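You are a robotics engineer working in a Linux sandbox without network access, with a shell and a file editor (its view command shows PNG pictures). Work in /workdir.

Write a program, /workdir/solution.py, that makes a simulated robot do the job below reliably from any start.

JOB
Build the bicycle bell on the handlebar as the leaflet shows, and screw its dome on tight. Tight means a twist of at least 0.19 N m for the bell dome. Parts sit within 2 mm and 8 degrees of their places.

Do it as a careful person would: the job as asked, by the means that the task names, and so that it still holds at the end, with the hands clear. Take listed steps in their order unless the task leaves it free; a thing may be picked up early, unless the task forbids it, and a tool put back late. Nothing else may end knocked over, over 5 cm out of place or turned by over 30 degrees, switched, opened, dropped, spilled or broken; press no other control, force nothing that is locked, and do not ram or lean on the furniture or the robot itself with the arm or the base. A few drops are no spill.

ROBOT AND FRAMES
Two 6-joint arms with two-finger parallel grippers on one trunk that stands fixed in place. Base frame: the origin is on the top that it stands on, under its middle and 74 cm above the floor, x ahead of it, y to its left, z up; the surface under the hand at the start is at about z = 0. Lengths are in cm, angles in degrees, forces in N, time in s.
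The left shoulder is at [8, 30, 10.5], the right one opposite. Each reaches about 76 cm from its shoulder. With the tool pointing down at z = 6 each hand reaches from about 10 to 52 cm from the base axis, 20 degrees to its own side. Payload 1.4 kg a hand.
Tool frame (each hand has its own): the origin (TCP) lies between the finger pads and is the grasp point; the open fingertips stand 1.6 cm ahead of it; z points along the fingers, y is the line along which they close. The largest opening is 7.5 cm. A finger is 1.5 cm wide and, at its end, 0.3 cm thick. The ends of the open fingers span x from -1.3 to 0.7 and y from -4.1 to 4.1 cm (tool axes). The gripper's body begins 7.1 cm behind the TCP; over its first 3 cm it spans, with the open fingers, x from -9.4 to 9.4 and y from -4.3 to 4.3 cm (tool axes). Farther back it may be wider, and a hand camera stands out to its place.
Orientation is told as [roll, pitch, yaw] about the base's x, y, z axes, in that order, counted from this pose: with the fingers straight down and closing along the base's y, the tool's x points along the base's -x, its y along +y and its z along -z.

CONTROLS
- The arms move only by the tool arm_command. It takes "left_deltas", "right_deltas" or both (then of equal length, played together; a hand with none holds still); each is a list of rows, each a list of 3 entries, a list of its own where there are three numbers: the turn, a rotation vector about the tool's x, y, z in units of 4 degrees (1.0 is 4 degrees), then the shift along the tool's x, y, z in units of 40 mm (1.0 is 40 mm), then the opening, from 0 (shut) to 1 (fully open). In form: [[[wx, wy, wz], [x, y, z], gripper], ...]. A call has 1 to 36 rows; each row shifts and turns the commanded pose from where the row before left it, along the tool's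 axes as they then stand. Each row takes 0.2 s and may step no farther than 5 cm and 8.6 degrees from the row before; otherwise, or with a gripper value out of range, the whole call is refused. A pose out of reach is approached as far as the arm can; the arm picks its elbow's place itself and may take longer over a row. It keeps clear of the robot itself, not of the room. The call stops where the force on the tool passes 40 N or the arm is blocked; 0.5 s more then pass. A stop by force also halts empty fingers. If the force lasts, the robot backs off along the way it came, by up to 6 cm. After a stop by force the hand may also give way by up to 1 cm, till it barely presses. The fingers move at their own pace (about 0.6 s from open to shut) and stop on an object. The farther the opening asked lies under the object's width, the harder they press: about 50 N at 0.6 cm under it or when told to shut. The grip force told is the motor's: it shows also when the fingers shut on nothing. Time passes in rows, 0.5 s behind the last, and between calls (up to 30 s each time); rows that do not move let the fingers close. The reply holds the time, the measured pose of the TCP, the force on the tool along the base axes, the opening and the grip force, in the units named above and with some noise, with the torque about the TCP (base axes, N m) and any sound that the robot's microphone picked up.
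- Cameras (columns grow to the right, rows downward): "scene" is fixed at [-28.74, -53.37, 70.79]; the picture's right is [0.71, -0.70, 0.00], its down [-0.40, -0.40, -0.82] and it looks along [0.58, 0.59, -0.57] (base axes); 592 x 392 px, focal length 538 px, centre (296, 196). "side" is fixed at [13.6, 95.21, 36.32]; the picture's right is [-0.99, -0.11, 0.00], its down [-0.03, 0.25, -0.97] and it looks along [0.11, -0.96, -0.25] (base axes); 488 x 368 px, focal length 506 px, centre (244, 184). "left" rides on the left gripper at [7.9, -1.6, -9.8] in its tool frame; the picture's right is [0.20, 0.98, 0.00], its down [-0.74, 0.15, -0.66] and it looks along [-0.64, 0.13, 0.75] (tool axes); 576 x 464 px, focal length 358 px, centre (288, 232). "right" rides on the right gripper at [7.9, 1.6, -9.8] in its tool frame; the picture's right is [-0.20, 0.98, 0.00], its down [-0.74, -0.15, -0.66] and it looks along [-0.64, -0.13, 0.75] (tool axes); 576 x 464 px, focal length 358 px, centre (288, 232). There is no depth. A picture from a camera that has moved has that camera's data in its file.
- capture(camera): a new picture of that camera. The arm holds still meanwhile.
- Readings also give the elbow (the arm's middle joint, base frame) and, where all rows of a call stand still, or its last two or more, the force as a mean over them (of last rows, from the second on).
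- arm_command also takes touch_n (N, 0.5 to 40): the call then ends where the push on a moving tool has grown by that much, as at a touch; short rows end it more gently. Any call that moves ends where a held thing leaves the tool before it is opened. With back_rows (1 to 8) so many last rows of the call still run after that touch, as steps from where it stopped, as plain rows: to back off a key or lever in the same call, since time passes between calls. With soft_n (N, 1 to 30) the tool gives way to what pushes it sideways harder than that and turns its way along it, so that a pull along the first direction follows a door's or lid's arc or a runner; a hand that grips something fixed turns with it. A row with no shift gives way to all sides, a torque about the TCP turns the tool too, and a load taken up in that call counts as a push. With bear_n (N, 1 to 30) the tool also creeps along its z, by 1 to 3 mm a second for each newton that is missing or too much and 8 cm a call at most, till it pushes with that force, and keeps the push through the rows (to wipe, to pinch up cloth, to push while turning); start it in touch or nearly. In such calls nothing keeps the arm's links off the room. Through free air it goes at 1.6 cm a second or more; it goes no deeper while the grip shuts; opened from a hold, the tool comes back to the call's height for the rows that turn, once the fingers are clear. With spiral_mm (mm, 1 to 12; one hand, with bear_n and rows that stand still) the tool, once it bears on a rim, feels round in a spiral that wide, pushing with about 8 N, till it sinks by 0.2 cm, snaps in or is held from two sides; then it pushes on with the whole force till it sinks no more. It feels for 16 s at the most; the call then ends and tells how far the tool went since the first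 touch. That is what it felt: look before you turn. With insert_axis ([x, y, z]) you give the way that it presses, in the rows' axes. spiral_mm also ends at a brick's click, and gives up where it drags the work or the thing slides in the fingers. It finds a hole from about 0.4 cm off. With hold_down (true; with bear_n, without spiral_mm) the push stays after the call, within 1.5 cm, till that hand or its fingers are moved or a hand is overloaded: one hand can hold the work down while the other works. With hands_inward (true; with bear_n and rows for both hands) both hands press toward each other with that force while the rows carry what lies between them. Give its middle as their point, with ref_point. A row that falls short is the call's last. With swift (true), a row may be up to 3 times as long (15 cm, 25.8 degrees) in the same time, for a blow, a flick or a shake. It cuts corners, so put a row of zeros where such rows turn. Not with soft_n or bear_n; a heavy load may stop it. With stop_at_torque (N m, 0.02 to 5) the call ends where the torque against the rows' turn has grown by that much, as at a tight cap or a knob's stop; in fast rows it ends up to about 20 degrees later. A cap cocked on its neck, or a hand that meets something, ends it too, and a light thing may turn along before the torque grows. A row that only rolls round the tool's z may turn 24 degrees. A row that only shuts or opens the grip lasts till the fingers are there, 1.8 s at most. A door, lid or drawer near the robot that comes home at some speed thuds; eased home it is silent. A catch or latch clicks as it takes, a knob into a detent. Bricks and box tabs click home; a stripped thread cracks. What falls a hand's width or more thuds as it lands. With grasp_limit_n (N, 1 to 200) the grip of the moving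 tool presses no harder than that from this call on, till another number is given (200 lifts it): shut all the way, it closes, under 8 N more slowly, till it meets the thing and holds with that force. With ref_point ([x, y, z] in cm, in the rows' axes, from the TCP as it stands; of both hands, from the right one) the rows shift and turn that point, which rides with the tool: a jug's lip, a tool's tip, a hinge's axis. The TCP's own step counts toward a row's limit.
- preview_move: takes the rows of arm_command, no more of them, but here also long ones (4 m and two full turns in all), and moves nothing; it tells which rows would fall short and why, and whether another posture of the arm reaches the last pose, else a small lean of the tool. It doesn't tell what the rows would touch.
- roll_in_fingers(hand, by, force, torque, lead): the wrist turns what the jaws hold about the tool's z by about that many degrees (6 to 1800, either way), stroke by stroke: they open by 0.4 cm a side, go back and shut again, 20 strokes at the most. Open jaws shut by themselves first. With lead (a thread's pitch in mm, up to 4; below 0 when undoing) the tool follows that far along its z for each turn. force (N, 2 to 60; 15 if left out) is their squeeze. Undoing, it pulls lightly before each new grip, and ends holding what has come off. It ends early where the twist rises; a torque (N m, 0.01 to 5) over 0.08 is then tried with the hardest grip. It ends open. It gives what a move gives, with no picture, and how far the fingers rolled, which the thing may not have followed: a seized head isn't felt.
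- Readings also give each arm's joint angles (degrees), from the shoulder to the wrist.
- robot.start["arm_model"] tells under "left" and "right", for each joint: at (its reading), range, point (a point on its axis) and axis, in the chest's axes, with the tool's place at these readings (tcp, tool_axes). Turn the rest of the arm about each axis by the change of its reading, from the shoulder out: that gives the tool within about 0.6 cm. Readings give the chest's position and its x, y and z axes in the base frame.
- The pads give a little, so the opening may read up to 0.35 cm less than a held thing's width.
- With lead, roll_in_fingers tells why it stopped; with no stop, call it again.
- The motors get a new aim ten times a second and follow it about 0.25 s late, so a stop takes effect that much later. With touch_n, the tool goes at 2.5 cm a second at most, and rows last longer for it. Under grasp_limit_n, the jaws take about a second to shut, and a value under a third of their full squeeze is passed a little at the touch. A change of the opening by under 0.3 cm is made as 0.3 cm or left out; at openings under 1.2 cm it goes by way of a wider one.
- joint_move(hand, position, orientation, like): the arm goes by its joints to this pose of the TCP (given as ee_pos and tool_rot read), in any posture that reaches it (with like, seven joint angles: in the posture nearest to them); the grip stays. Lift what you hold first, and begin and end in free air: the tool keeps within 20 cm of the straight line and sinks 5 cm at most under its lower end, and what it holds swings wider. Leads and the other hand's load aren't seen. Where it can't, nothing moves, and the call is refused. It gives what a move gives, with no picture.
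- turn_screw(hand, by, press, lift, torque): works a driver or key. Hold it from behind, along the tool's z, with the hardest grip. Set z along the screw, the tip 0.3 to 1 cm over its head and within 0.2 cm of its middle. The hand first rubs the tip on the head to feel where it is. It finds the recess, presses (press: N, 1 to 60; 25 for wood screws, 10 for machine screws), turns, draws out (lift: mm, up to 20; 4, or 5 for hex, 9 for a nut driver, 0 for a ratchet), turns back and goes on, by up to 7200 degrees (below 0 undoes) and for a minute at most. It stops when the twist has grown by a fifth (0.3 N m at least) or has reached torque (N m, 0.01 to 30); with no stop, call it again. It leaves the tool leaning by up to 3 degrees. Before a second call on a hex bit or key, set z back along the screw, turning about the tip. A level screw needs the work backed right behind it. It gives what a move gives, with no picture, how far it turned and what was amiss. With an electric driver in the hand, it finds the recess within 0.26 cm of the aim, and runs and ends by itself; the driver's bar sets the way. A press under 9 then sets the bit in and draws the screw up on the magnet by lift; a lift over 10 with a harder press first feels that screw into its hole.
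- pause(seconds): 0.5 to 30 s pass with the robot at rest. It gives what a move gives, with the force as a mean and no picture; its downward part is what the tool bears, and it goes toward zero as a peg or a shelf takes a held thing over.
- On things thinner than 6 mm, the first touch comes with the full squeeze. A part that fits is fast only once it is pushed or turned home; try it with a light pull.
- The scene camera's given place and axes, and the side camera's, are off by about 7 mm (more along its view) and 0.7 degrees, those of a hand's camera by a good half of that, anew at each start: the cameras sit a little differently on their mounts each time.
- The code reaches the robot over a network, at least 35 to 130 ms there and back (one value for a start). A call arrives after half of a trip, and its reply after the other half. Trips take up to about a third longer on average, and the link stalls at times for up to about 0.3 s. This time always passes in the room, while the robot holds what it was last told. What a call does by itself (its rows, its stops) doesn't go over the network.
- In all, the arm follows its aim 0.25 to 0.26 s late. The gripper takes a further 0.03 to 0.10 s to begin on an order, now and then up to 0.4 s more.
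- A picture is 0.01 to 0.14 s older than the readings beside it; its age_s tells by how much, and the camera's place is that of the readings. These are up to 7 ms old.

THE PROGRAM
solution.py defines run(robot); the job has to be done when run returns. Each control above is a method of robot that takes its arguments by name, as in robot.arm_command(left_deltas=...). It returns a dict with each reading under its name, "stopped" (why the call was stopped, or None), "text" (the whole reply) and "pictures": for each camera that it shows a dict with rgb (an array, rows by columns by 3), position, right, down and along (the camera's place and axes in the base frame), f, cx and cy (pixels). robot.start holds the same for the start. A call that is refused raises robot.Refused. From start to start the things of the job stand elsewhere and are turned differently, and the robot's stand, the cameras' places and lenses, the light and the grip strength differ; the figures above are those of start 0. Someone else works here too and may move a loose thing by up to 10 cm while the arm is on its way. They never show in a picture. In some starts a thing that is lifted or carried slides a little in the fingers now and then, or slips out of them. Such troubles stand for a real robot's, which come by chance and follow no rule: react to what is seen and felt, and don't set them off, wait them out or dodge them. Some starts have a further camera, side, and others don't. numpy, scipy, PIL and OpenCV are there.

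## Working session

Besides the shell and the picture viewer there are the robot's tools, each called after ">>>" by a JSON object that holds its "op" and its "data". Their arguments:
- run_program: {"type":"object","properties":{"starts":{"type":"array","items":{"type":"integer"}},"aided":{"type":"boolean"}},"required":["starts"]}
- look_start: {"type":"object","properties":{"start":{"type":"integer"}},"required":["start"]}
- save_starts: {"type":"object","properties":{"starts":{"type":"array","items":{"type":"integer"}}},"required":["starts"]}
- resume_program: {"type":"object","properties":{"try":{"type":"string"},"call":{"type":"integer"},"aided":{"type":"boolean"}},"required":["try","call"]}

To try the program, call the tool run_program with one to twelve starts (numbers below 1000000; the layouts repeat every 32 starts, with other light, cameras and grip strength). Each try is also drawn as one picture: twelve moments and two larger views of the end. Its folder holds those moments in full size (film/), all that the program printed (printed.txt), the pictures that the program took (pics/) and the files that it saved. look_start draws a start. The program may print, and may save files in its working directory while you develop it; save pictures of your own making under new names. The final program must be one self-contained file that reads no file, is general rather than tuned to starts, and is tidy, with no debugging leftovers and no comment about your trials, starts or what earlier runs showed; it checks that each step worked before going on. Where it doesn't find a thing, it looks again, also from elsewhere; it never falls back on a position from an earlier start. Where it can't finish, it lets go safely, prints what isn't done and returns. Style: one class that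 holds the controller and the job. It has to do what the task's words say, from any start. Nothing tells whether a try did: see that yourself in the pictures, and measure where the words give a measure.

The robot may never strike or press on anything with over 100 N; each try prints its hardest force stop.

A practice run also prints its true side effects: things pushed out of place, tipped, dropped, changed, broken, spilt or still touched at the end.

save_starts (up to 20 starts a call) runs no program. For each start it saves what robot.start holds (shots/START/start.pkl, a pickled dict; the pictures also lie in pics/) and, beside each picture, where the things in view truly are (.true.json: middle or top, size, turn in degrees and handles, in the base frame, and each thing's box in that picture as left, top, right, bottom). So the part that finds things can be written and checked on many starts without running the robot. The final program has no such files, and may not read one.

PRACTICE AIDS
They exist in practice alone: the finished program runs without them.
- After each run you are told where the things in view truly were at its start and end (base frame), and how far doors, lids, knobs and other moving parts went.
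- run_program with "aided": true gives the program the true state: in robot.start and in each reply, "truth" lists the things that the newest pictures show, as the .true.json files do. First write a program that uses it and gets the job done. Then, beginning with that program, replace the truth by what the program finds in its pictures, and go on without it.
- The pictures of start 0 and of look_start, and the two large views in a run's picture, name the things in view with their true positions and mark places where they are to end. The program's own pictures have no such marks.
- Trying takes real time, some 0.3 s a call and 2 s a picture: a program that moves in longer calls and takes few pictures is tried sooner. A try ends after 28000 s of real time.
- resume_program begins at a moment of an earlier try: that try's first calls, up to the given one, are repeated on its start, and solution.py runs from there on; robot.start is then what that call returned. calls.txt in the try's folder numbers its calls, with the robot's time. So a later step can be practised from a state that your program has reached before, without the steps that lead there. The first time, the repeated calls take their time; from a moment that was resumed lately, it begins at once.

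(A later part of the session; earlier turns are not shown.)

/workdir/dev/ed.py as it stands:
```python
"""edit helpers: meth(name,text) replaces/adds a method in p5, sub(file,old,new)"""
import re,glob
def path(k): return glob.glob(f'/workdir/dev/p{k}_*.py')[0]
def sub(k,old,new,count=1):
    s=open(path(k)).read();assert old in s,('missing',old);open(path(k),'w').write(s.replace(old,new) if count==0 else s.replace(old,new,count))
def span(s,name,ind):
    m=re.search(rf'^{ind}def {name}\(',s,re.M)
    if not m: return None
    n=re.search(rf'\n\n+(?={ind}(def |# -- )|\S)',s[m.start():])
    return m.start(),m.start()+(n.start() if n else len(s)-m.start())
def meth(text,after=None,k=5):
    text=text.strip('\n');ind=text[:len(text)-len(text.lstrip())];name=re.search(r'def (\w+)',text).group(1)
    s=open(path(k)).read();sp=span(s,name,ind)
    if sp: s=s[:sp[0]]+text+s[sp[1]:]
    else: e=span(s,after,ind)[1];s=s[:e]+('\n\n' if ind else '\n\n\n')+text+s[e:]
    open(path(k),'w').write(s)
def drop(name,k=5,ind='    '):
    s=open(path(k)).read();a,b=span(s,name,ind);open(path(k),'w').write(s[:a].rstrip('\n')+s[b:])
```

```bash
cd /workdir; ls dev | tr '\n' ' '; cat dev/ed62.py
```

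```text
L.sh __pycache__ a1.pkl a1.py a2.py a3.py b1.py bak029 bak032 bak033 bak034 bak036 bak037 bak040 bak041 bak044 bak049 bak051 base.pkl base.py base2.pkl big0.pkl big1.pkl bridges.pkl bridges2.pkl build.py cal calls.py crops.py d1.py data.py e40.py e41.py e42.py e_dome.py e_dome2.py e_drop.py e_drop2.py e_meet.py e_prev.py e_prev2.py e_res.py e_survey.py e_touch.py ed.py ed35.py ed36.py ed37.py ed38.py ed39.py ed40.py ed41.py ed42.py ed43.py ed44.py ed45.py ed46.py ed47.py ed48.py ed49.py ed50.py ed51.py ed52.py ed53.py ed54.py ed55.py ed56.py ed57.py ed58.py ed59.py ed60.py ed61.py ed62.py f1.py f2.py f3.py final_042.py final_048.py fitshapes.py full.py g1.py g10.py g11.py g12.py g13.py g14.py g15.py g16.py g17.py g18.py g19.py g2.py g20.py g21.py g22.py g23.py g24.py g25.py g26.py g27.py g28.py g29.py g3.py g30.py g31.py g32.py g33.py g34.py g35.py g36.py g37.py g38.py g39.py g4.py g40.py g5.py g6.py g7.py g8.py g9.py geo.py h1.py h2.py insp.pkl kin.py l1.py l2.py l3.py lean0.pkl lean1.pkl lib.py logged.py m1.py m_base.py m_base2.py m_dome.py m_fing.py m_fing2.py m_parts.py m_scene.py m_scene2.py matches.pkl mont.py mounts.pkl o.txt o0.txt o1.txt p1_geometry.py p2_shapes.py p3_vision.py p4_arm.py p5_job.py par.sh prev2.pkl py r1.py r2.py res.sh s10.py s11.py s12.py s13.py s14.py s15.py s9.py scene.pkl scene2.pkl seats.sh sfm.py shape.py shorts.pkl shw.py snd.py t1.py t10.py t11.py t12.py t13.py t2.py t3.py t4.py t5.py t5b.py t6.py t7.py t8.py t9.py trk.py truth.py tw.py u1.py unused.py v1.py v2.py v3.py v4.py v8.py v9.py w1.py w2.py w3.py w4.py w5.py walk34.pkl walk43.pkl walk59.pkl from ed import *
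sub(2, "BOARD_TOP = 1.2\n", "BOARD_TOP, BRACKET_TOP = 1.2, 6.66\n")
sub(2, "'gear': NS(paint='ivory', area=(.6, 5)", "'gear': NS(paint='ivory', area=(.6, 7)")
sub(5, """                        & (self.room(hand, shifted(tool, shifts + Z * .5), width, enough=1.2) > .2)]
""", """                        & (self.room(hand, shifted(tool, shifts + Z * .5), width, enough=1.2) > .2)
                        & (hand_room(shifted(tool, shifts), width, self.placed('board'), 1.2) > .15)]
""")
meth('''
    def floors(self, name, pic, blob):
        """The heights at which a part may lie if it shows in this patch: down below, or on top of the bracket."""
        things, heights = [(self.fixtures, np.eye(4)), *self.placed(name, 'board')], np.arange(0, 2.2, .05)
        column = (blob.spot * [1, 1, 0] + np.outer(heights, Z))[:, None]
        below = heights[clearance(column, self.placed('leaflet', *PARTS)) < .02].max(initial=self.stand(name, blob.spot))
        under = cast(pic, blob.pixel, BRACKET_TOP + .5) - Z * .6
        return ([below] * (not hidden(things, pic.T[:3, 3], blob.spot[None] + Z * .3, .25)[0])
                + [BRACKET_TOP] * bool(clearance(under[None], [(SHAPES['bell'], self.places['bell'])]) < 0))
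''', after='stand')
drop('floor')
meth('''
    def spot(self, name, pic, rests=None, least=0.):
        """Looks for a loose part anywhere in a picture; returns its merit if that is over the least."""
        others = self.placed(name, 'board')
        for blob in blobs(pic, name)[:6]:
            finds = []
            for floor, rest in product(self.floors(name, pic, blob), rests or LOOKS[name].rests):
                level = search(name, pic, blob, rest, floor, [4, 4, 15, 2, 2, .4], others)
                leaning = fit(SHAPES[name], level.T, pic, [20, 20, 20, 2, 2, .6], WIDE, others)
                leaning.match *= .8  # the freer fit has to be clearly better
                finds += [level, leaning]
            if finds:
                best = max(finds, key=lambda found: merit(found) + .04 * (found.T[2, 2] > .9))
                self.glimpses.append(best)
                self.say('   rests', name, np.array([merit(f) for f in finds]), least)  # dbg
                if merit(best) > max(due_match(name, best.T), least):
                    self.places[name] = self.grounded(name, best.T, best.T[:3, 3] - pic.T[:3, 3])
                    self.say('spotted', name, best.match, best.share, twist(best.T))  # dbg
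                    return merit(best)
''')
```

```bash
cd /workdir/dev; wc -l p?_*.py; cat g40.py; cat res.sh; grep -n "def \|^class " p5_job.py | head -120
```

```text
   139 p1_geometry.py
   132 p2_shapes.py
   251 p3_vision.py
   201 p4_arm.py
  1330 p5_job.py
  2053 total
# merits of false finds on the bracket top
from h1 import *
import sys,time
runs=sorted(os.path.basename(d) for d in glob.glob('/workdir/runs/054_*'))
runs=[r for r in runs if '716' not in r][int(sys.argv[1])::2]
for run in runs:
    st,C=replay(run); s=states(run)[0]; b=builder(run,s); b.say=lambda *a:None; out={}
    for n in [i+1 for i,c in enumerate(C[:s]) if c[0]=='capture']:
        pic=pic_at(b,C,n)
        for name in PARTS:
            for blob in blobs(pic,name)[:6]:
                if BRACKET_TOP in b.floors(name,pic,blob):
                    out.setdefault(name,[]).append(round(max(merit(search(name,pic,blob,r,BRACKET_TOP,[4,4,15,2,2,.4],b.placed(name,'board'))) for r in LOOKS[name].rests),2))
    print(run,{k:(len(v),float(max(v))) for k,v in out.items()},flush=True)
# sh res.sh 020_start59 252 -> build a resuming solution, print the call to resume from
sed "s/RUN/$1/;s/NUM/$2/" e_res.py > /tmp/e_res.py; python build.py /tmp/e_res.py; head -$2 ../runs/$1/calls.txt | grep -v capture | tail -1
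19:class Trouble(Exception):
23:class Failure(Exception):
30:class BellBuilder:
33:    def __init__(self, robot):
50:    def say(self, *a): getattr(self.robot, 'say', print)(f'{self.reading["time_s"]:6.1f} #{getattr(self.robot, "n", 0)}', *[np.round(x, 2) if isinstance(x, (float, np.floating, np.ndarray)) else x for x in a])  # dbg
53:    def joints(self, hand):
56:    def width(self, hand):
59:    def holds(self, hand):
63:    def correction(self, hand, q):
68:    def tool(self, hand):
71:    def rows(self, hand, path):
77:    def command(self, hand, rows, **options):
85:    def stay(self, hand, count=1, **options):
88:    def along(self, hand, path):
92:    def follow(self, hand, path, **options):
111:    def move(self, hand, goal, step=1.):
114:    def draw_back(self, hand):
118:    def settle(self, hand, goal, within=.05, tries=4):
128:    def lower(self, hand, goal, past=0.):
152:    def skim(self, hand, *poses):
157:    def grip(self, hand, opening, **options):
161:    def placed(self, *but):
164:    def obstacles(self, hand, *but):
171:    def room(self, hand, tools, opening, *but, enough=3.):
174:    def can_hold(self, hand, place):
180:    def raised(self, hand, T, height):
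190:    def route(self, hand, here, goal, back, height):
200:    def lack(self, hand, way):
211:    def bent(self, hand, way):
227:    def travel(self, hand, goal):
241:    def stance(self, hand, radius, bearing, height, lean=0, roll=0):
248:    def park(self, hand):
253:    def go(self, hand, goal):
264:    def look(self, hand):
270:    def aim(self, hand, tool):
277:    def repose(self, pic):
283:    def sight(self, name, pic):
297:    def calibrate(self):
299:        def misses(unknown):
316:    def stand(self, name, spot):
322:    def floors(self, name, pic, blob):
331:    def grounded(self, name, T, way=Z):
345:    def spot(self, name, pic, rests=None, least=0.):
364:    def spot_astray(self, name, pic):
376:    def in_view(self, hand, tool):
384:    def near(self, place, distance):
388:    def repeats(self, tools):
393:    def find(self, names, doubt):
416:    def survey(self):
454:    def efforts(self, hand, name, poses, slacks):
478:    def rate(self, name, poses, *slacks):
484:    def free_spots(self, name):
497:    def drag_efforts(self, hand, name, tools, opening, shift):
510:    def resting_place(self, hand):
522:    def plan(self, name):
558:    def pinches(self, name):
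584:    def meeting_efforts(self, giver, places, grasps):
600:    def meeting(self, giver):
621:    def correct(self, pic, seen, known):
627:    def anchor(self, name, pic, spread):
638:    def view_near(self, hand, place):
650:    def check_hold(self, pic):
677:    def measure_again(self, name, pic):
693:    def set_leaflet_back(self, name):
699:    def drag(self, name, bearable):
733:    def close_in(self, name):
758:    def feel_height(self, hand, tool):
793:    def pinch(self, hand, width):
799:    def take(self, name, leg):
814:    def pick(self, name):
833:    def over_bell(self, T):
836:    def find_again(self, name):
858:    def let_go(self, hand):
868:    def put_down(self, hand, place):
882:    def view_partner(self, hand):
900:    def hand_over(self, giver):
930:    def miss(self, hand, goal):
934:    def view_bell(self, hand):
944:    def line_up(self, hand, seat, height, within):
959:    def on_pin(self, hand, seat):
974:    def come_over(self, hand, seat):
982:    def come_down(self, hand, seat):
989:    def inspect(self, name, pic, *absent):
1012:    def views_of(self, name):
1028:    def confirm(self, name):
1038:    def take_seated(self, name, hand, taking, width):
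1050:    def grasp_seated(self, name, goal):
1061:    def reseat(self, name, seat, anew):
1075:    def set_right(self, name):
1087:    def fit_on(self, hand, place):
1102:    def stroke(self, hand, from_above=False):
1114:    def round_post(self, hand, turns):
1119:    def is_fast(self, hand):
1133:    def start_thread(self, hand, stroke):
1141:    def grip_anew(self, hand, stroke):
1152:    def tighten(self, hand):
1163:    def set_dome_on(self, hand):
1175:    def retake_dome(self):
1183:    def screw_tight(self, hand):
1204:    def is_on_pin(self, name):
1210:    def assembled(self):
1214:    def doubt_parts(self):
1218:    def check(self, name):
1225:    def take_off(self, name):
1237:    def advance(self, name):
1250:    def proceed(self):
1271:    def free_hands(self):
1287:    def persist(self, step, tries):
1302:    def withdraw(self):
1308:    def build(self):
1326:def run(robot):
```

```bash
cd /workdir/dev; sed -n 1,420p p5_job.py
```

```text
# ------------------------------------------------------------------------------------------------ job

import sys; sys.path.insert(0, '/workdir/dev'); np.set_printoptions(linewidth=200, suppress=True, precision=2)  # dbg
HOVER, CLOSE = 3.5, 1.3  # how high over a grasp or a seat the hand stops to look
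PARKING = (17, -15, 14)  # the stance of an idle hand
OPEN_HAND, IDLE_ARM = finger_shape(WIDEST), shape(disc(9, 0, 40, 'plain', step=9))
APART = 6  # how far from the meeting a hand begins and ends a hand-over
ADRIFT = [.5, .5, 1, .5, .5, .5]  # how far a calibrated hand may still be turned and shifted
LIFT = 1.2  # how much higher the hand turns back on the dome, so as to pass the lever's thumb pad
HIDDEN = .15  # where less than this share of a part can show, it is taken to lie as it was last seen
STEP = .22  # the length of a step when feeling downward
PULL = np.array([1, 1, 1, .25, .25, 0])  # how far the command is led aside meanwhile, at the most
CHECKS = ('dome', 'bridge', 'gear', 'striker', 'lever')  # in this order: a bridge astray would keep the striker up
TIGHT = .19  # N m; the twist is read with the wrist's friction in it, so it is taken to twice that


class Trouble(Exception):
    """A step didn't come off, and may be tried again."""


class Failure(Exception):
    """The job can't be finished."""


TROUBLES = Trouble, LookupError, ValueError  # a search may also be left with nothing to choose from


class BellBuilder:
    """Moves the two arms, keeps track of where things are, and builds the bell."""

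    def __init__(self, robot):
        self.robot = robot
        self.reading = robot.start
        self.arms = {hand: arm_model(robot.start, hand) for hand in HANDS}
        self.active = HANDS[0]
        self.places = {}
        self.last_known = dict.fromkeys(PARTS, np.eye(4))
        self.checked = set()
        self.sightings = []
        self.tried = []
        self.glimpses = []
        self.fixtures = shape(
            prism(oblong(150, 150), -5, 0, 'plain', step=50), disc(6.5, 0, 12, 'plain'), disc(3.5, 12, 90, 'plain'),
            *[disc(4.3, 0, 35, 'plain', arm.foot[:2]) for arm in self.arms.values()])
        self.table = None
        self.dome_twist = 0

    def say(self, *a): getattr(self.robot, 'say', print)(f'{self.reading["time_s"]:6.1f} #{getattr(self.robot, "n", 0)}', *[np.round(x, 2) if isinstance(x, (float, np.floating, np.ndarray)) else x for x in a])  # dbg
    # -- moving

    def joints(self, hand):
        return np.array(self.reading[hand + '_joint angles'])[JOINTS]

    def width(self, hand):
        return self.reading[hand + '_gripper_width']

    def holds(self, hand):
        """Tells whether something keeps the fingers from closing as far as they are told."""
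        return self.width(hand) > self.arms[hand].opening + .2

    def correction(self, hand, q):
        """From where the tool is read to where it truly is, at these joint readings."""
        arm = self.arms[hand]
        return arm.drift @ forward(arm, q + arm.offsets)[0] @ inv(forward(arm, q)[0])

    def tool(self, hand):
        return self.correction(hand, self.joints(hand)) @ read_tool(self.reading, hand)

    def rows(self, hand, path):
        arm, way = self.arms[hand], np.r_[[self.tool(hand)], path]
        aims = inv(self.correction(hand, inverse(arm, way)[0] - arm.offsets)) @ way
        steps = twist(inv(aims[:-1]) @ aims[1:]) / 4
        return [[step[:3].tolist(), step[3:].tolist(), arm.opening / WIDEST] for step in steps]

    def command(self, hand, rows, **options):
        self.active = hand
        try:
            self.reading = self.robot.arm_command(**{hand + '_deltas': rows}, **options)
        except self.robot.Refused as refusal:
            raise Trouble(f'a move was refused: {refusal}')
        return self.reading['stopped']

    def stay(self, hand, count=1, **options):
        return self.command(hand, [[[0, 0, 0], [0, 0, 0], self.arms[hand].opening / WIDEST]] * count, **options)

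    def along(self, hand, path):
        """How far along a path the hand is."""
        return norm(gap(path, self.tool(hand)) * [.3, .3, .3, 1, 1, 1], axis=1).argmin()

    def follow(self, hand, path, **options):
        """Moves through these poses, passing over those out of reach.

        A stop is a trouble, unless an option asks for it: then True is returned.
        """
        self.arms[hand].parked = False
        while len(path):
            way = np.r_[between(self.tool(hand), path[0], 4.), path[1:]]
            stopped = self.command(hand, self.rows(hand, way[:36]), **options)
            done = self.along(hand, way[:36]) + 2 if 'out of reach' in self.reading['text'] else 36
            if 'out of reach' in self.reading['text']: self.say('SHORT', done, len(way), self.joints(hand))  # dbg
            path = way[max(done, len(way) - len(path) + 1):]
            if self.arms[hand].held and not self.holds(hand):
                raise Trouble(f'the {self.arms[hand].held.name} has slipped out of the fingers')
            if stopped and options:
                return True
            if stopped or not options and norm(self.reading[hand + '_force']) > 15:
                raise Trouble(stopped or f'the {hand} hand has run into something')

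    def move(self, hand, goal, step=1.):
        self.follow(hand, between(self.tool(hand), goal, step))

    def draw_back(self, hand):
        tool = self.tool(hand)
        self.follow(hand, through([tool, drawn(tool, RISE), drawn(tool, HOVER)], .8))

    def settle(self, hand, goal, within=.05, tries=4):
        """Moves to a pose in free air, and makes up for what the soft joints leave."""
        for _ in range(tries):
            self.move(hand, goal, .6)
            miss = gap(goal, self.tool(hand))
            if norm(miss[3:5]) < within and abs(miss[5]) < 3 * within and norm(miss[:3]) < 1:
                break
            if norm(self.reading[hand + '_force']) > 6:
                raise Trouble(f'the {hand} hand is caught on something')

    def lower(self, hand, goal, past=0.):
        """Comes down onto a pose, or so far past it, in small steps; the joints stick if they have to reverse.

        Where the hand bears on something first, it eases off. Returns how high over the pose it got to.
        """
        pull, lag = np.zeros(6), 0
        while lag < 2:
            here = self.tool(hand)
            miss = gap(goal, here)
            if miss[5] > past - .05:
                self.say('lower free', miss)  # dbg
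                return -miss[5]
            step = np.clip(pull + miss / 2, -PULL, PULL) - pull
            pull, step[5] = pull + step, max(.6 * (miss[5] - past) - .04, -STEP)
            self.move(hand, nudged(here, step))
            sunk = (here - self.tool(hand))[2, 3]
            lag -= step[5] + sunk
            if sunk < .06 and self.reading[hand + '_force'][2] > 3.5:
                break
        here = self.tool(hand)
        self.say('lower bears', gap(goal, here), lag, self.reading[hand + '_force'][2])  # dbg
        self.move(hand, shifted(here, Z * np.clip(lag - .1, 0, .7)))
        return (here - goal)[2, 3]

    def skim(self, hand, *poses):
        """Moves gently through poses just over the table."""
        if self.follow(hand, through([self.tool(hand), *poses], .5), touch_n=9):
            raise Trouble(f'the {hand} hand has run into something')

    def grip(self, hand, opening, **options):
        self.arms[hand].opening = min(opening, WIDEST)
        self.stay(hand, **options)

    def placed(self, *but):
        return [(SHAPES[name], T) for name, T in self.places.items() if name not in but]

    def obstacles(self, hand, *but):
        """What a hand has to keep clear of; the other one will be parked, unless it holds a part."""
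        other = partner(hand)
        beside = (whole_hand(self.tool(other), self.width(other)) if self.arms[other].held else
                  [(IDLE_ARM, pose(shift=carry(self.stance(other, *PARKING), Z * TIP)))])
        return [(self.fixtures, np.eye(4)), *beside, *self.placed(*but)]

    def room(self, hand, tools, opening, *but, enough=3.):
        return hand_room(tools, opening, self.obstacles(hand, *but), enough)

    def can_hold(self, hand, place):
        """Tells whether the hand can bring its part to this place, as it holds it now."""
        arm = self.arms[hand]
        tool = place @ inv(arm.held.T)
        return inverse(arm, tool)[1] > 1 and self.room(hand, tool, arm.held.width + .15, enough=1) > -.25

    def raised(self, hand, T, height):
        """T lifted to this height, if lower, and leaning outward as far as the arm needs for that."""
        arm = self.arms[hand]
        outward = unit((T[:3, 3] - arm.foot) * [1, 1, 0])
        leans = np.outer(np.arange(0, 44, 4), np.cross(outward, Z))
        poses = nudged(T, np.c_[leans, np.tile(Z * max(height - T[2, 3], 0), (len(leans), 1))])
        q, spare = inverse(arm, poses)
        best = np.minimum(spare, 2).argmax()
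        return (poses[best], q[best]) if spare[best] > -1 else (T, inverse(arm, T)[0])

    def route(self, hand, here, goal, back, height):
        """A way that keeps to this height, and leaves and nears low poses so far along the fingers."""
        start, end = (backed(T, back * (T[2, 3] < 9)) for T in (here, goal))
        (a, q_a), (b, q_b) = self.raised(hand, start, height), self.raised(hand, end, height)
        way = forward(self.arms[hand], np.linspace(q_a, q_b, 41))[0]
        size = np.abs(twist(inv(way[:-1]) @ way[1:]))
        count = int(40 * max(norm(size[:, :3], axis=1).max() / 7, norm(size[:, 3:], axis=1).max() / 3.5)) + 1
        way = forward(self.arms[hand], np.linspace(q_a, q_b, count + 1)[1:])[0]
        return np.concatenate([through([here, start, a], 1.5), way, through([b, end, goal], 1.5)])

    def lack(self, hand, way):
        """How much room the hand, its load and the joints lack along a way; near its ends less will do."""
        arm = self.arms[hand]
        room = self.room(hand, way, max(arm.opening, self.width(hand)))
        if arm.held:
            load = carry(way @ arm.held.T, SHAPES[arm.held.name].points[::15])
            room = np.minimum(room, clearance(load, self.obstacles(hand)))
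        wanted = np.minimum(*(.3 * norm(way[:, :3, 3] - way[end, :3, 3], axis=1) + room[end] - .2 for end in (0, -1)))
        return ((wanted.clip(max=2) - room).clip(0) + 3 * (wanted.clip(max=.7) - room).clip(0)
                + (-inverse(arm, way)[1] / 4).clip(0, 1))

    def bent(self, hand, way):
        """A way, bent at random where it lacks room, as far as that frees it."""
        dice, lack = np.random.default_rng(0), self.lack(hand, way)
        for _ in range(150):
            if lack.max() < .6:
                break
            peak, width = np.clip(lack.argmax() + dice.integers(-2, 3), 1, len(way) - 2), dice.integers(4, 20)
            flanks = max(peak - width, 0), peak, min(peak + width, len(way) - 1)
            bump = np.outer(np.interp(range(len(way)), flanks, (0, 1, 0)), dice.normal(0, (3, 3, 3, 1, 1, 1)))
            other = np.r_[way[:1], through(nudged(way, bump), 1.4)]
            freed = self.lack(hand, other)
            if norm(freed) < norm(lack):
                way, lack = other, freed
        self.say('bent', _, lack.max(), len(way))  # dbg
        return way[1:]

    def travel(self, hand, goal):
        """Goes to a pose in free air by the lowest way that keeps clear."""
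        self.arms[hand].drift = np.eye(4)
        here, routes = self.tool(hand), []
        for back, height in product((0, 5), (0, 6, 9, 13, 16, 20)):
            path = self.route(hand, here, goal, back, height)
            probes = np.r_[[here], through([here, *path], 1.)]
            routes.append((self.lack(hand, probes).max(), len(routes), path, probes))
            if routes[-1][0] == 0:
                break
        lack, _, path, probes = min(routes)
        if lack > .5: self.say('tight route', np.array([r[0] for r in routes]))  # dbg
        self.follow(hand, self.bent(hand, probes) if lack > 1 else path)

    def stance(self, hand, radius, bearing, height, lean=0, roll=0):
        """A tool pose told from the arm's foot; bearing and roll count toward the robot's middle."""
        foot = self.arms[hand].foot
        inward = -np.sign(foot[1])
        return (pose(Z * bearing * inward, foot) @ pose(-Y * lean, [radius, 0, height])
                @ pose(Z * roll * inward) @ DOWN)

    def park(self, hand):
        if not self.arms[hand].parked:
            self.travel(hand, self.stance(hand, *PARKING))
            self.arms[hand].parked = True

    def go(self, hand, goal):
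        """Travels with one hand, the other being out of the way."""
        arm = self.arms[hand]
        self.park(partner(hand))
        self.travel(hand, goal)
        if 'would meet' in self.reading['text'] and norm(gap(goal, self.tool(hand)) * [.2, .2, .2, 1, 1, 1]) > 1.5:
            arm.balks.append(inverse(arm, goal)[0])
            raise Trouble(f'the robot is in the way of its {hand} arm')

    # -- looking

    def look(self, hand):
        pic = picture(self.robot.capture(camera=hand)['pictures'][hand], self.arms[hand].tinge)
        pic.hand, pic.q, pic.read = hand, self.joints(hand), read_tool(self.reading, hand)
        pic.fingers = finger_shape(self.width(hand))
        return self.repose(pic)

    def aim(self, hand, tool):
        """Brings the open hand to a pose for a picture, or as near to it as the arm gets."""
        self.tried.append(tool)
        self.arms[hand].opening = WIDEST
        self.park(partner(hand))
        self.travel(hand, tool)

    def repose(self, pic):
        """Brings the place of a picture's camera up to date with the calibration."""
        pic.tool = self.correction(pic.hand, pic.q) @ pic.read
        pic.T, pic.screens = pic.tool @ self.arms[pic.hand].mount, [(pic.fingers, pic.tool)]
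        return pic

    def sight(self, name, pic):
        """Tells whether a picture shows the bell, or the board, and keeps what it shows for the calibration."""
        spread = [3, 3, 10, 3, 3, 2]
        finds = [search(name, pic, blob, UPRIGHT, 0, spread) for blob in blobs(pic, name)[:2]]
        finds += [locate(SHAPES[name], self.places[name], pic, spread)] if name in self.places else []
        found = max(finds, key=merit, default=None)
        if not found or found.match < LOOKS[name].match or found.share < .3:
            return False
        doubt = 9 * inv(found.sureness + .01 * np.eye(6)) + np.diag(np.square([.3, .3, .3, .12, .12, .12]))
        self.sightings.append(NS(name=name, hand=pic.hand, q=pic.q, merit=found.match * found.share,
                                 T=inv(self.correction(pic.hand, pic.q)) @ found.T,
                                 weight=np.linalg.cholesky(inv(doubt)).T))
        return True

    def calibrate(self):
        """Finds the joints' zero errors under which the bell and the board show level, and the bell at one place."""
        def misses(unknown):
            self.arms['left'].offsets, self.arms['right'].offsets = unknown[:6], unknown[6:12]
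            self.places['bell'] = pose(Z * unknown[12], [*unknown[13:], TABLE_TO_FLOOR])
            out = [unknown[:12]]
            for seen in self.sightings:
                T = self.correction(seen.hand, seen.q) @ seen.T
                if seen.name == 'board':
                    self.places['board'] = pose(Z * heading(T[:3, 0]), T[:3, 3] * [1, 1, 0])
                miss = seen.weight @ gap(self.places[seen.name], T)
                out.append(miss / (1 + miss @ miss / 16) ** .4)
            return np.concatenate(out)

        self.sightings.sort(key=lambda seen: seen.merit)
        for bell in [seen.T for seen in self.sightings if seen.name == 'bell'][-1:]:
            guess = np.r_[np.zeros(12), heading(bell[:3, 0]), bell[:2, 3]]
            misses(least_squares(misses, guess, xtol=1e-3, ftol=1e-3).x)

    def stand(self, name, spot):
        """The height of the part's stand on the board if it is at this spot, else 0."""
        if name not in STANDS or 'board' not in self.places:
            return 0
        return STANDS[name][2] * (norm(np.abs(carry(inv(self.places['board']), spot)[:2]) - STANDS[name][:2]) < 1.5)

    def floors(self, name, pic, blob):
        """The heights at which a part may lie if it shows in this patch: down below, or on top of the bracket."""
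        things, heights = [(self.fixtures, np.eye(4)), *self.placed(name, 'board')], np.arange(0, 2.2, .05)
        column = (blob.spot * [1, 1, 0] + np.outer(heights, Z))[:, None]
        below = heights[clearance(column, self.placed('leaflet', *PARTS)) < .02].max(initial=self.stand(name, blob.spot))
        under = cast(pic, blob.pixel, BRACKET_TOP + .5) - Z * .6
        return ([below] * (not hidden(things, pic.T[:3, 3], blob.spot[None] + Z * .3, .25)[0])
                + [BRACKET_TOP] * bool(clearance(under[None], [(SHAPES['bell'], self.places['bell'])]) < 0))

    def grounded(self, name, T, way=Z):
        """T set straight if it is near a way that the part may lie, and moved along this way till it rests."""
        for rest in LOOKS[name].rests:
            up = T[:3, :3] @ lying(name, rest)[2, :3]
            if angle(up, Z) < 5:
                T = nudged(T, np.r_[np.degrees(np.cross(up, Z)), 0, 0, 0])
        points, way, stand = carry(T, SHAPES[name].points[::3]), way / way[2], self.stand(name, T[:3, 3])
        if stand and T[2, 2] > .99:
            return shifted(T, way * (stand - points[:, 2].min()))
        rises, ground = np.arange(-1.2, 1, .02), [(self.fixtures, np.eye(4)), *self.placed(name, 'leaflet')]
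        free = clearance(points + np.outer(rises, way)[:, None], ground, .1) > -.08
        to_table = -points[:, 2].min() * (points[:, 2].min() < .6)
        return shifted(T, way * min(rises[1:][free[1:] & ~free[:-1]] + .07, key=abs, default=to_table))

    def spot(self, name, pic, rests=None, least=0.):
        """Looks for a loose part anywhere in a picture; returns its merit if that is over the least."""
        others = self.placed(name, 'board')
        for blob in blobs(pic, name)[:6]:
            finds = []
            for floor, rest in product(self.floors(name, pic, blob), rests or LOOKS[name].rests):
                level = search(name, pic, blob, rest, floor, [4, 4, 15, 2, 2, .4], others)
                leaning = fit(SHAPES[name], level.T, pic, [20, 20, 20, 2, 2, .6], WIDE, others)
                leaning.match *= .8  # the freer fit has to be clearly better
                finds += [level, leaning]
            if finds:
                best = max(finds, key=lambda found: merit(found) + .04 * (found.T[2, 2] > .9))
                self.glimpses.append(best)
                self.say('   rests', name, np.array([merit(f) for f in finds]), least)  # dbg
                if merit(best) > max(due_match(name, best.T), least):
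                    self.places[name] = self.grounded(name, best.T, best.T[:3, 3] - pic.T[:3, 3])
                    self.say('spotted', name, best.match, best.share, twist(best.T))  # dbg
                    return merit(best)

    def spot_astray(self, name, pic):
        """Looks for a part that lies anyhow on the bell's base."""
        middle, look = self.places['bell'][:3, 3] + Z * .7, LOOKS[name]
        patch = NS(pixel=project(pic, middle), scale=3 / look.span * pic.f / norm(middle - pic.T[:3, 3]))
        best = max((search(name, pic, patch, rest, TABLE_TO_FLOOR + rise, [15, 15, 15, 2, 2, .4], self.placed(name))
                    for rest in look.rests for rise in (0, .8)), key=merit)
        self.say('astray', name, best.match, best.share, twist(inv(self.places['bell']) @ best.T))  # dbg
        self.robot.show(pic, [(name, best.T), ('bell', self.places['bell'])], 'astray')  # dbg
        if merit(best) > look.match:
            self.places[name] = self.grounded(name, best.T, best.T[:3, 3] - pic.T[:3, 3])
            return True

    def in_view(self, hand, tool):
        """How well the hand's camera would show each point of the table from this pose."""
        lens = self.arms[hand].lens
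        lens.T = tool @ self.arms[hand].mount
        shown = framed(lens, project(lens, self.table), 30)
        shown[shown] = ~hidden([(OPEN_HAND, tool), *self.placed(*PARTS, 'board')], lens.T[:3, 3], self.table[shown], .8)
        return shown * np.minimum(26 / norm(self.table - lens.T[:3, 3], axis=1), 1) ** 3

    def near(self, place, distance):
        """How near each point of the table is to a place, from 1 down to 0."""
        return np.exp(-norm((self.table - place[:3, 3])[:, :2], axis=1) / distance)

    def repeats(self, tools):
        """How often a hand has been sent to each of these poses to look for a part or to take it."""
        misses = (np.abs(tools - T) for T in self.tried)
        return sum((norm(miss[..., :3, 3], axis=-1) < 1) & (miss[..., :3, :3] < .3).all((-1, -2)) for miss in misses)

    def find(self, names, doubt):
        """Looks about until these parts are spotted, first where the doubt about the table is greatest."""
        views = []
        for hand in HANDS * any(name not in self.places for name in names):
            tools = np.array([self.stance(hand, radius, bearing, height, lean, roll)
                              for (radius, height, lean), bearing, roll in product(
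                                  ((19, 13, 0), (27, 12, 0), (35, 10, 0), (43, 11, 20), (50, 12, 35)),
                                  range(-45, 91, 15), (-80, 0, 80))])
            tools = tools[(inverse(self.arms[hand], tools)[1] > 3) & (self.room(hand, tools, WIDEST) > 2)]
            views += [NS(hand=hand, tool=tool, shows=self.in_view(hand, tool) / (1 + self.repeats(tool)))
                      for tool in tools]
        for _ in range(30):
            if all(name in self.places for name in names):
                break
            views.sort(key=lambda view: view.shows @ doubt * (.6 if self.arms[view.hand].parked else 1))
            view = views.pop()
            self.aim(view.hand, view.tool)
            pic = self.view_near(view.hand, pose(shift=self.table[(view.shows * doubt).argmax()]))
            doubt = doubt * (1 - .85 * view.shows)
            for name in names:
                if name not in self.places:
                    self.spot(name, pic)

    def survey(self):
        """Measures the cameras' and the joints' errors, and finds what the same pictures show."""
        pics, outlooks = [], []
        for turn, hand in product((0, -15, 10), HANDS):
            if sum(pic.shows_bell for pic in pics if pic.hand == hand) < 3:
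```

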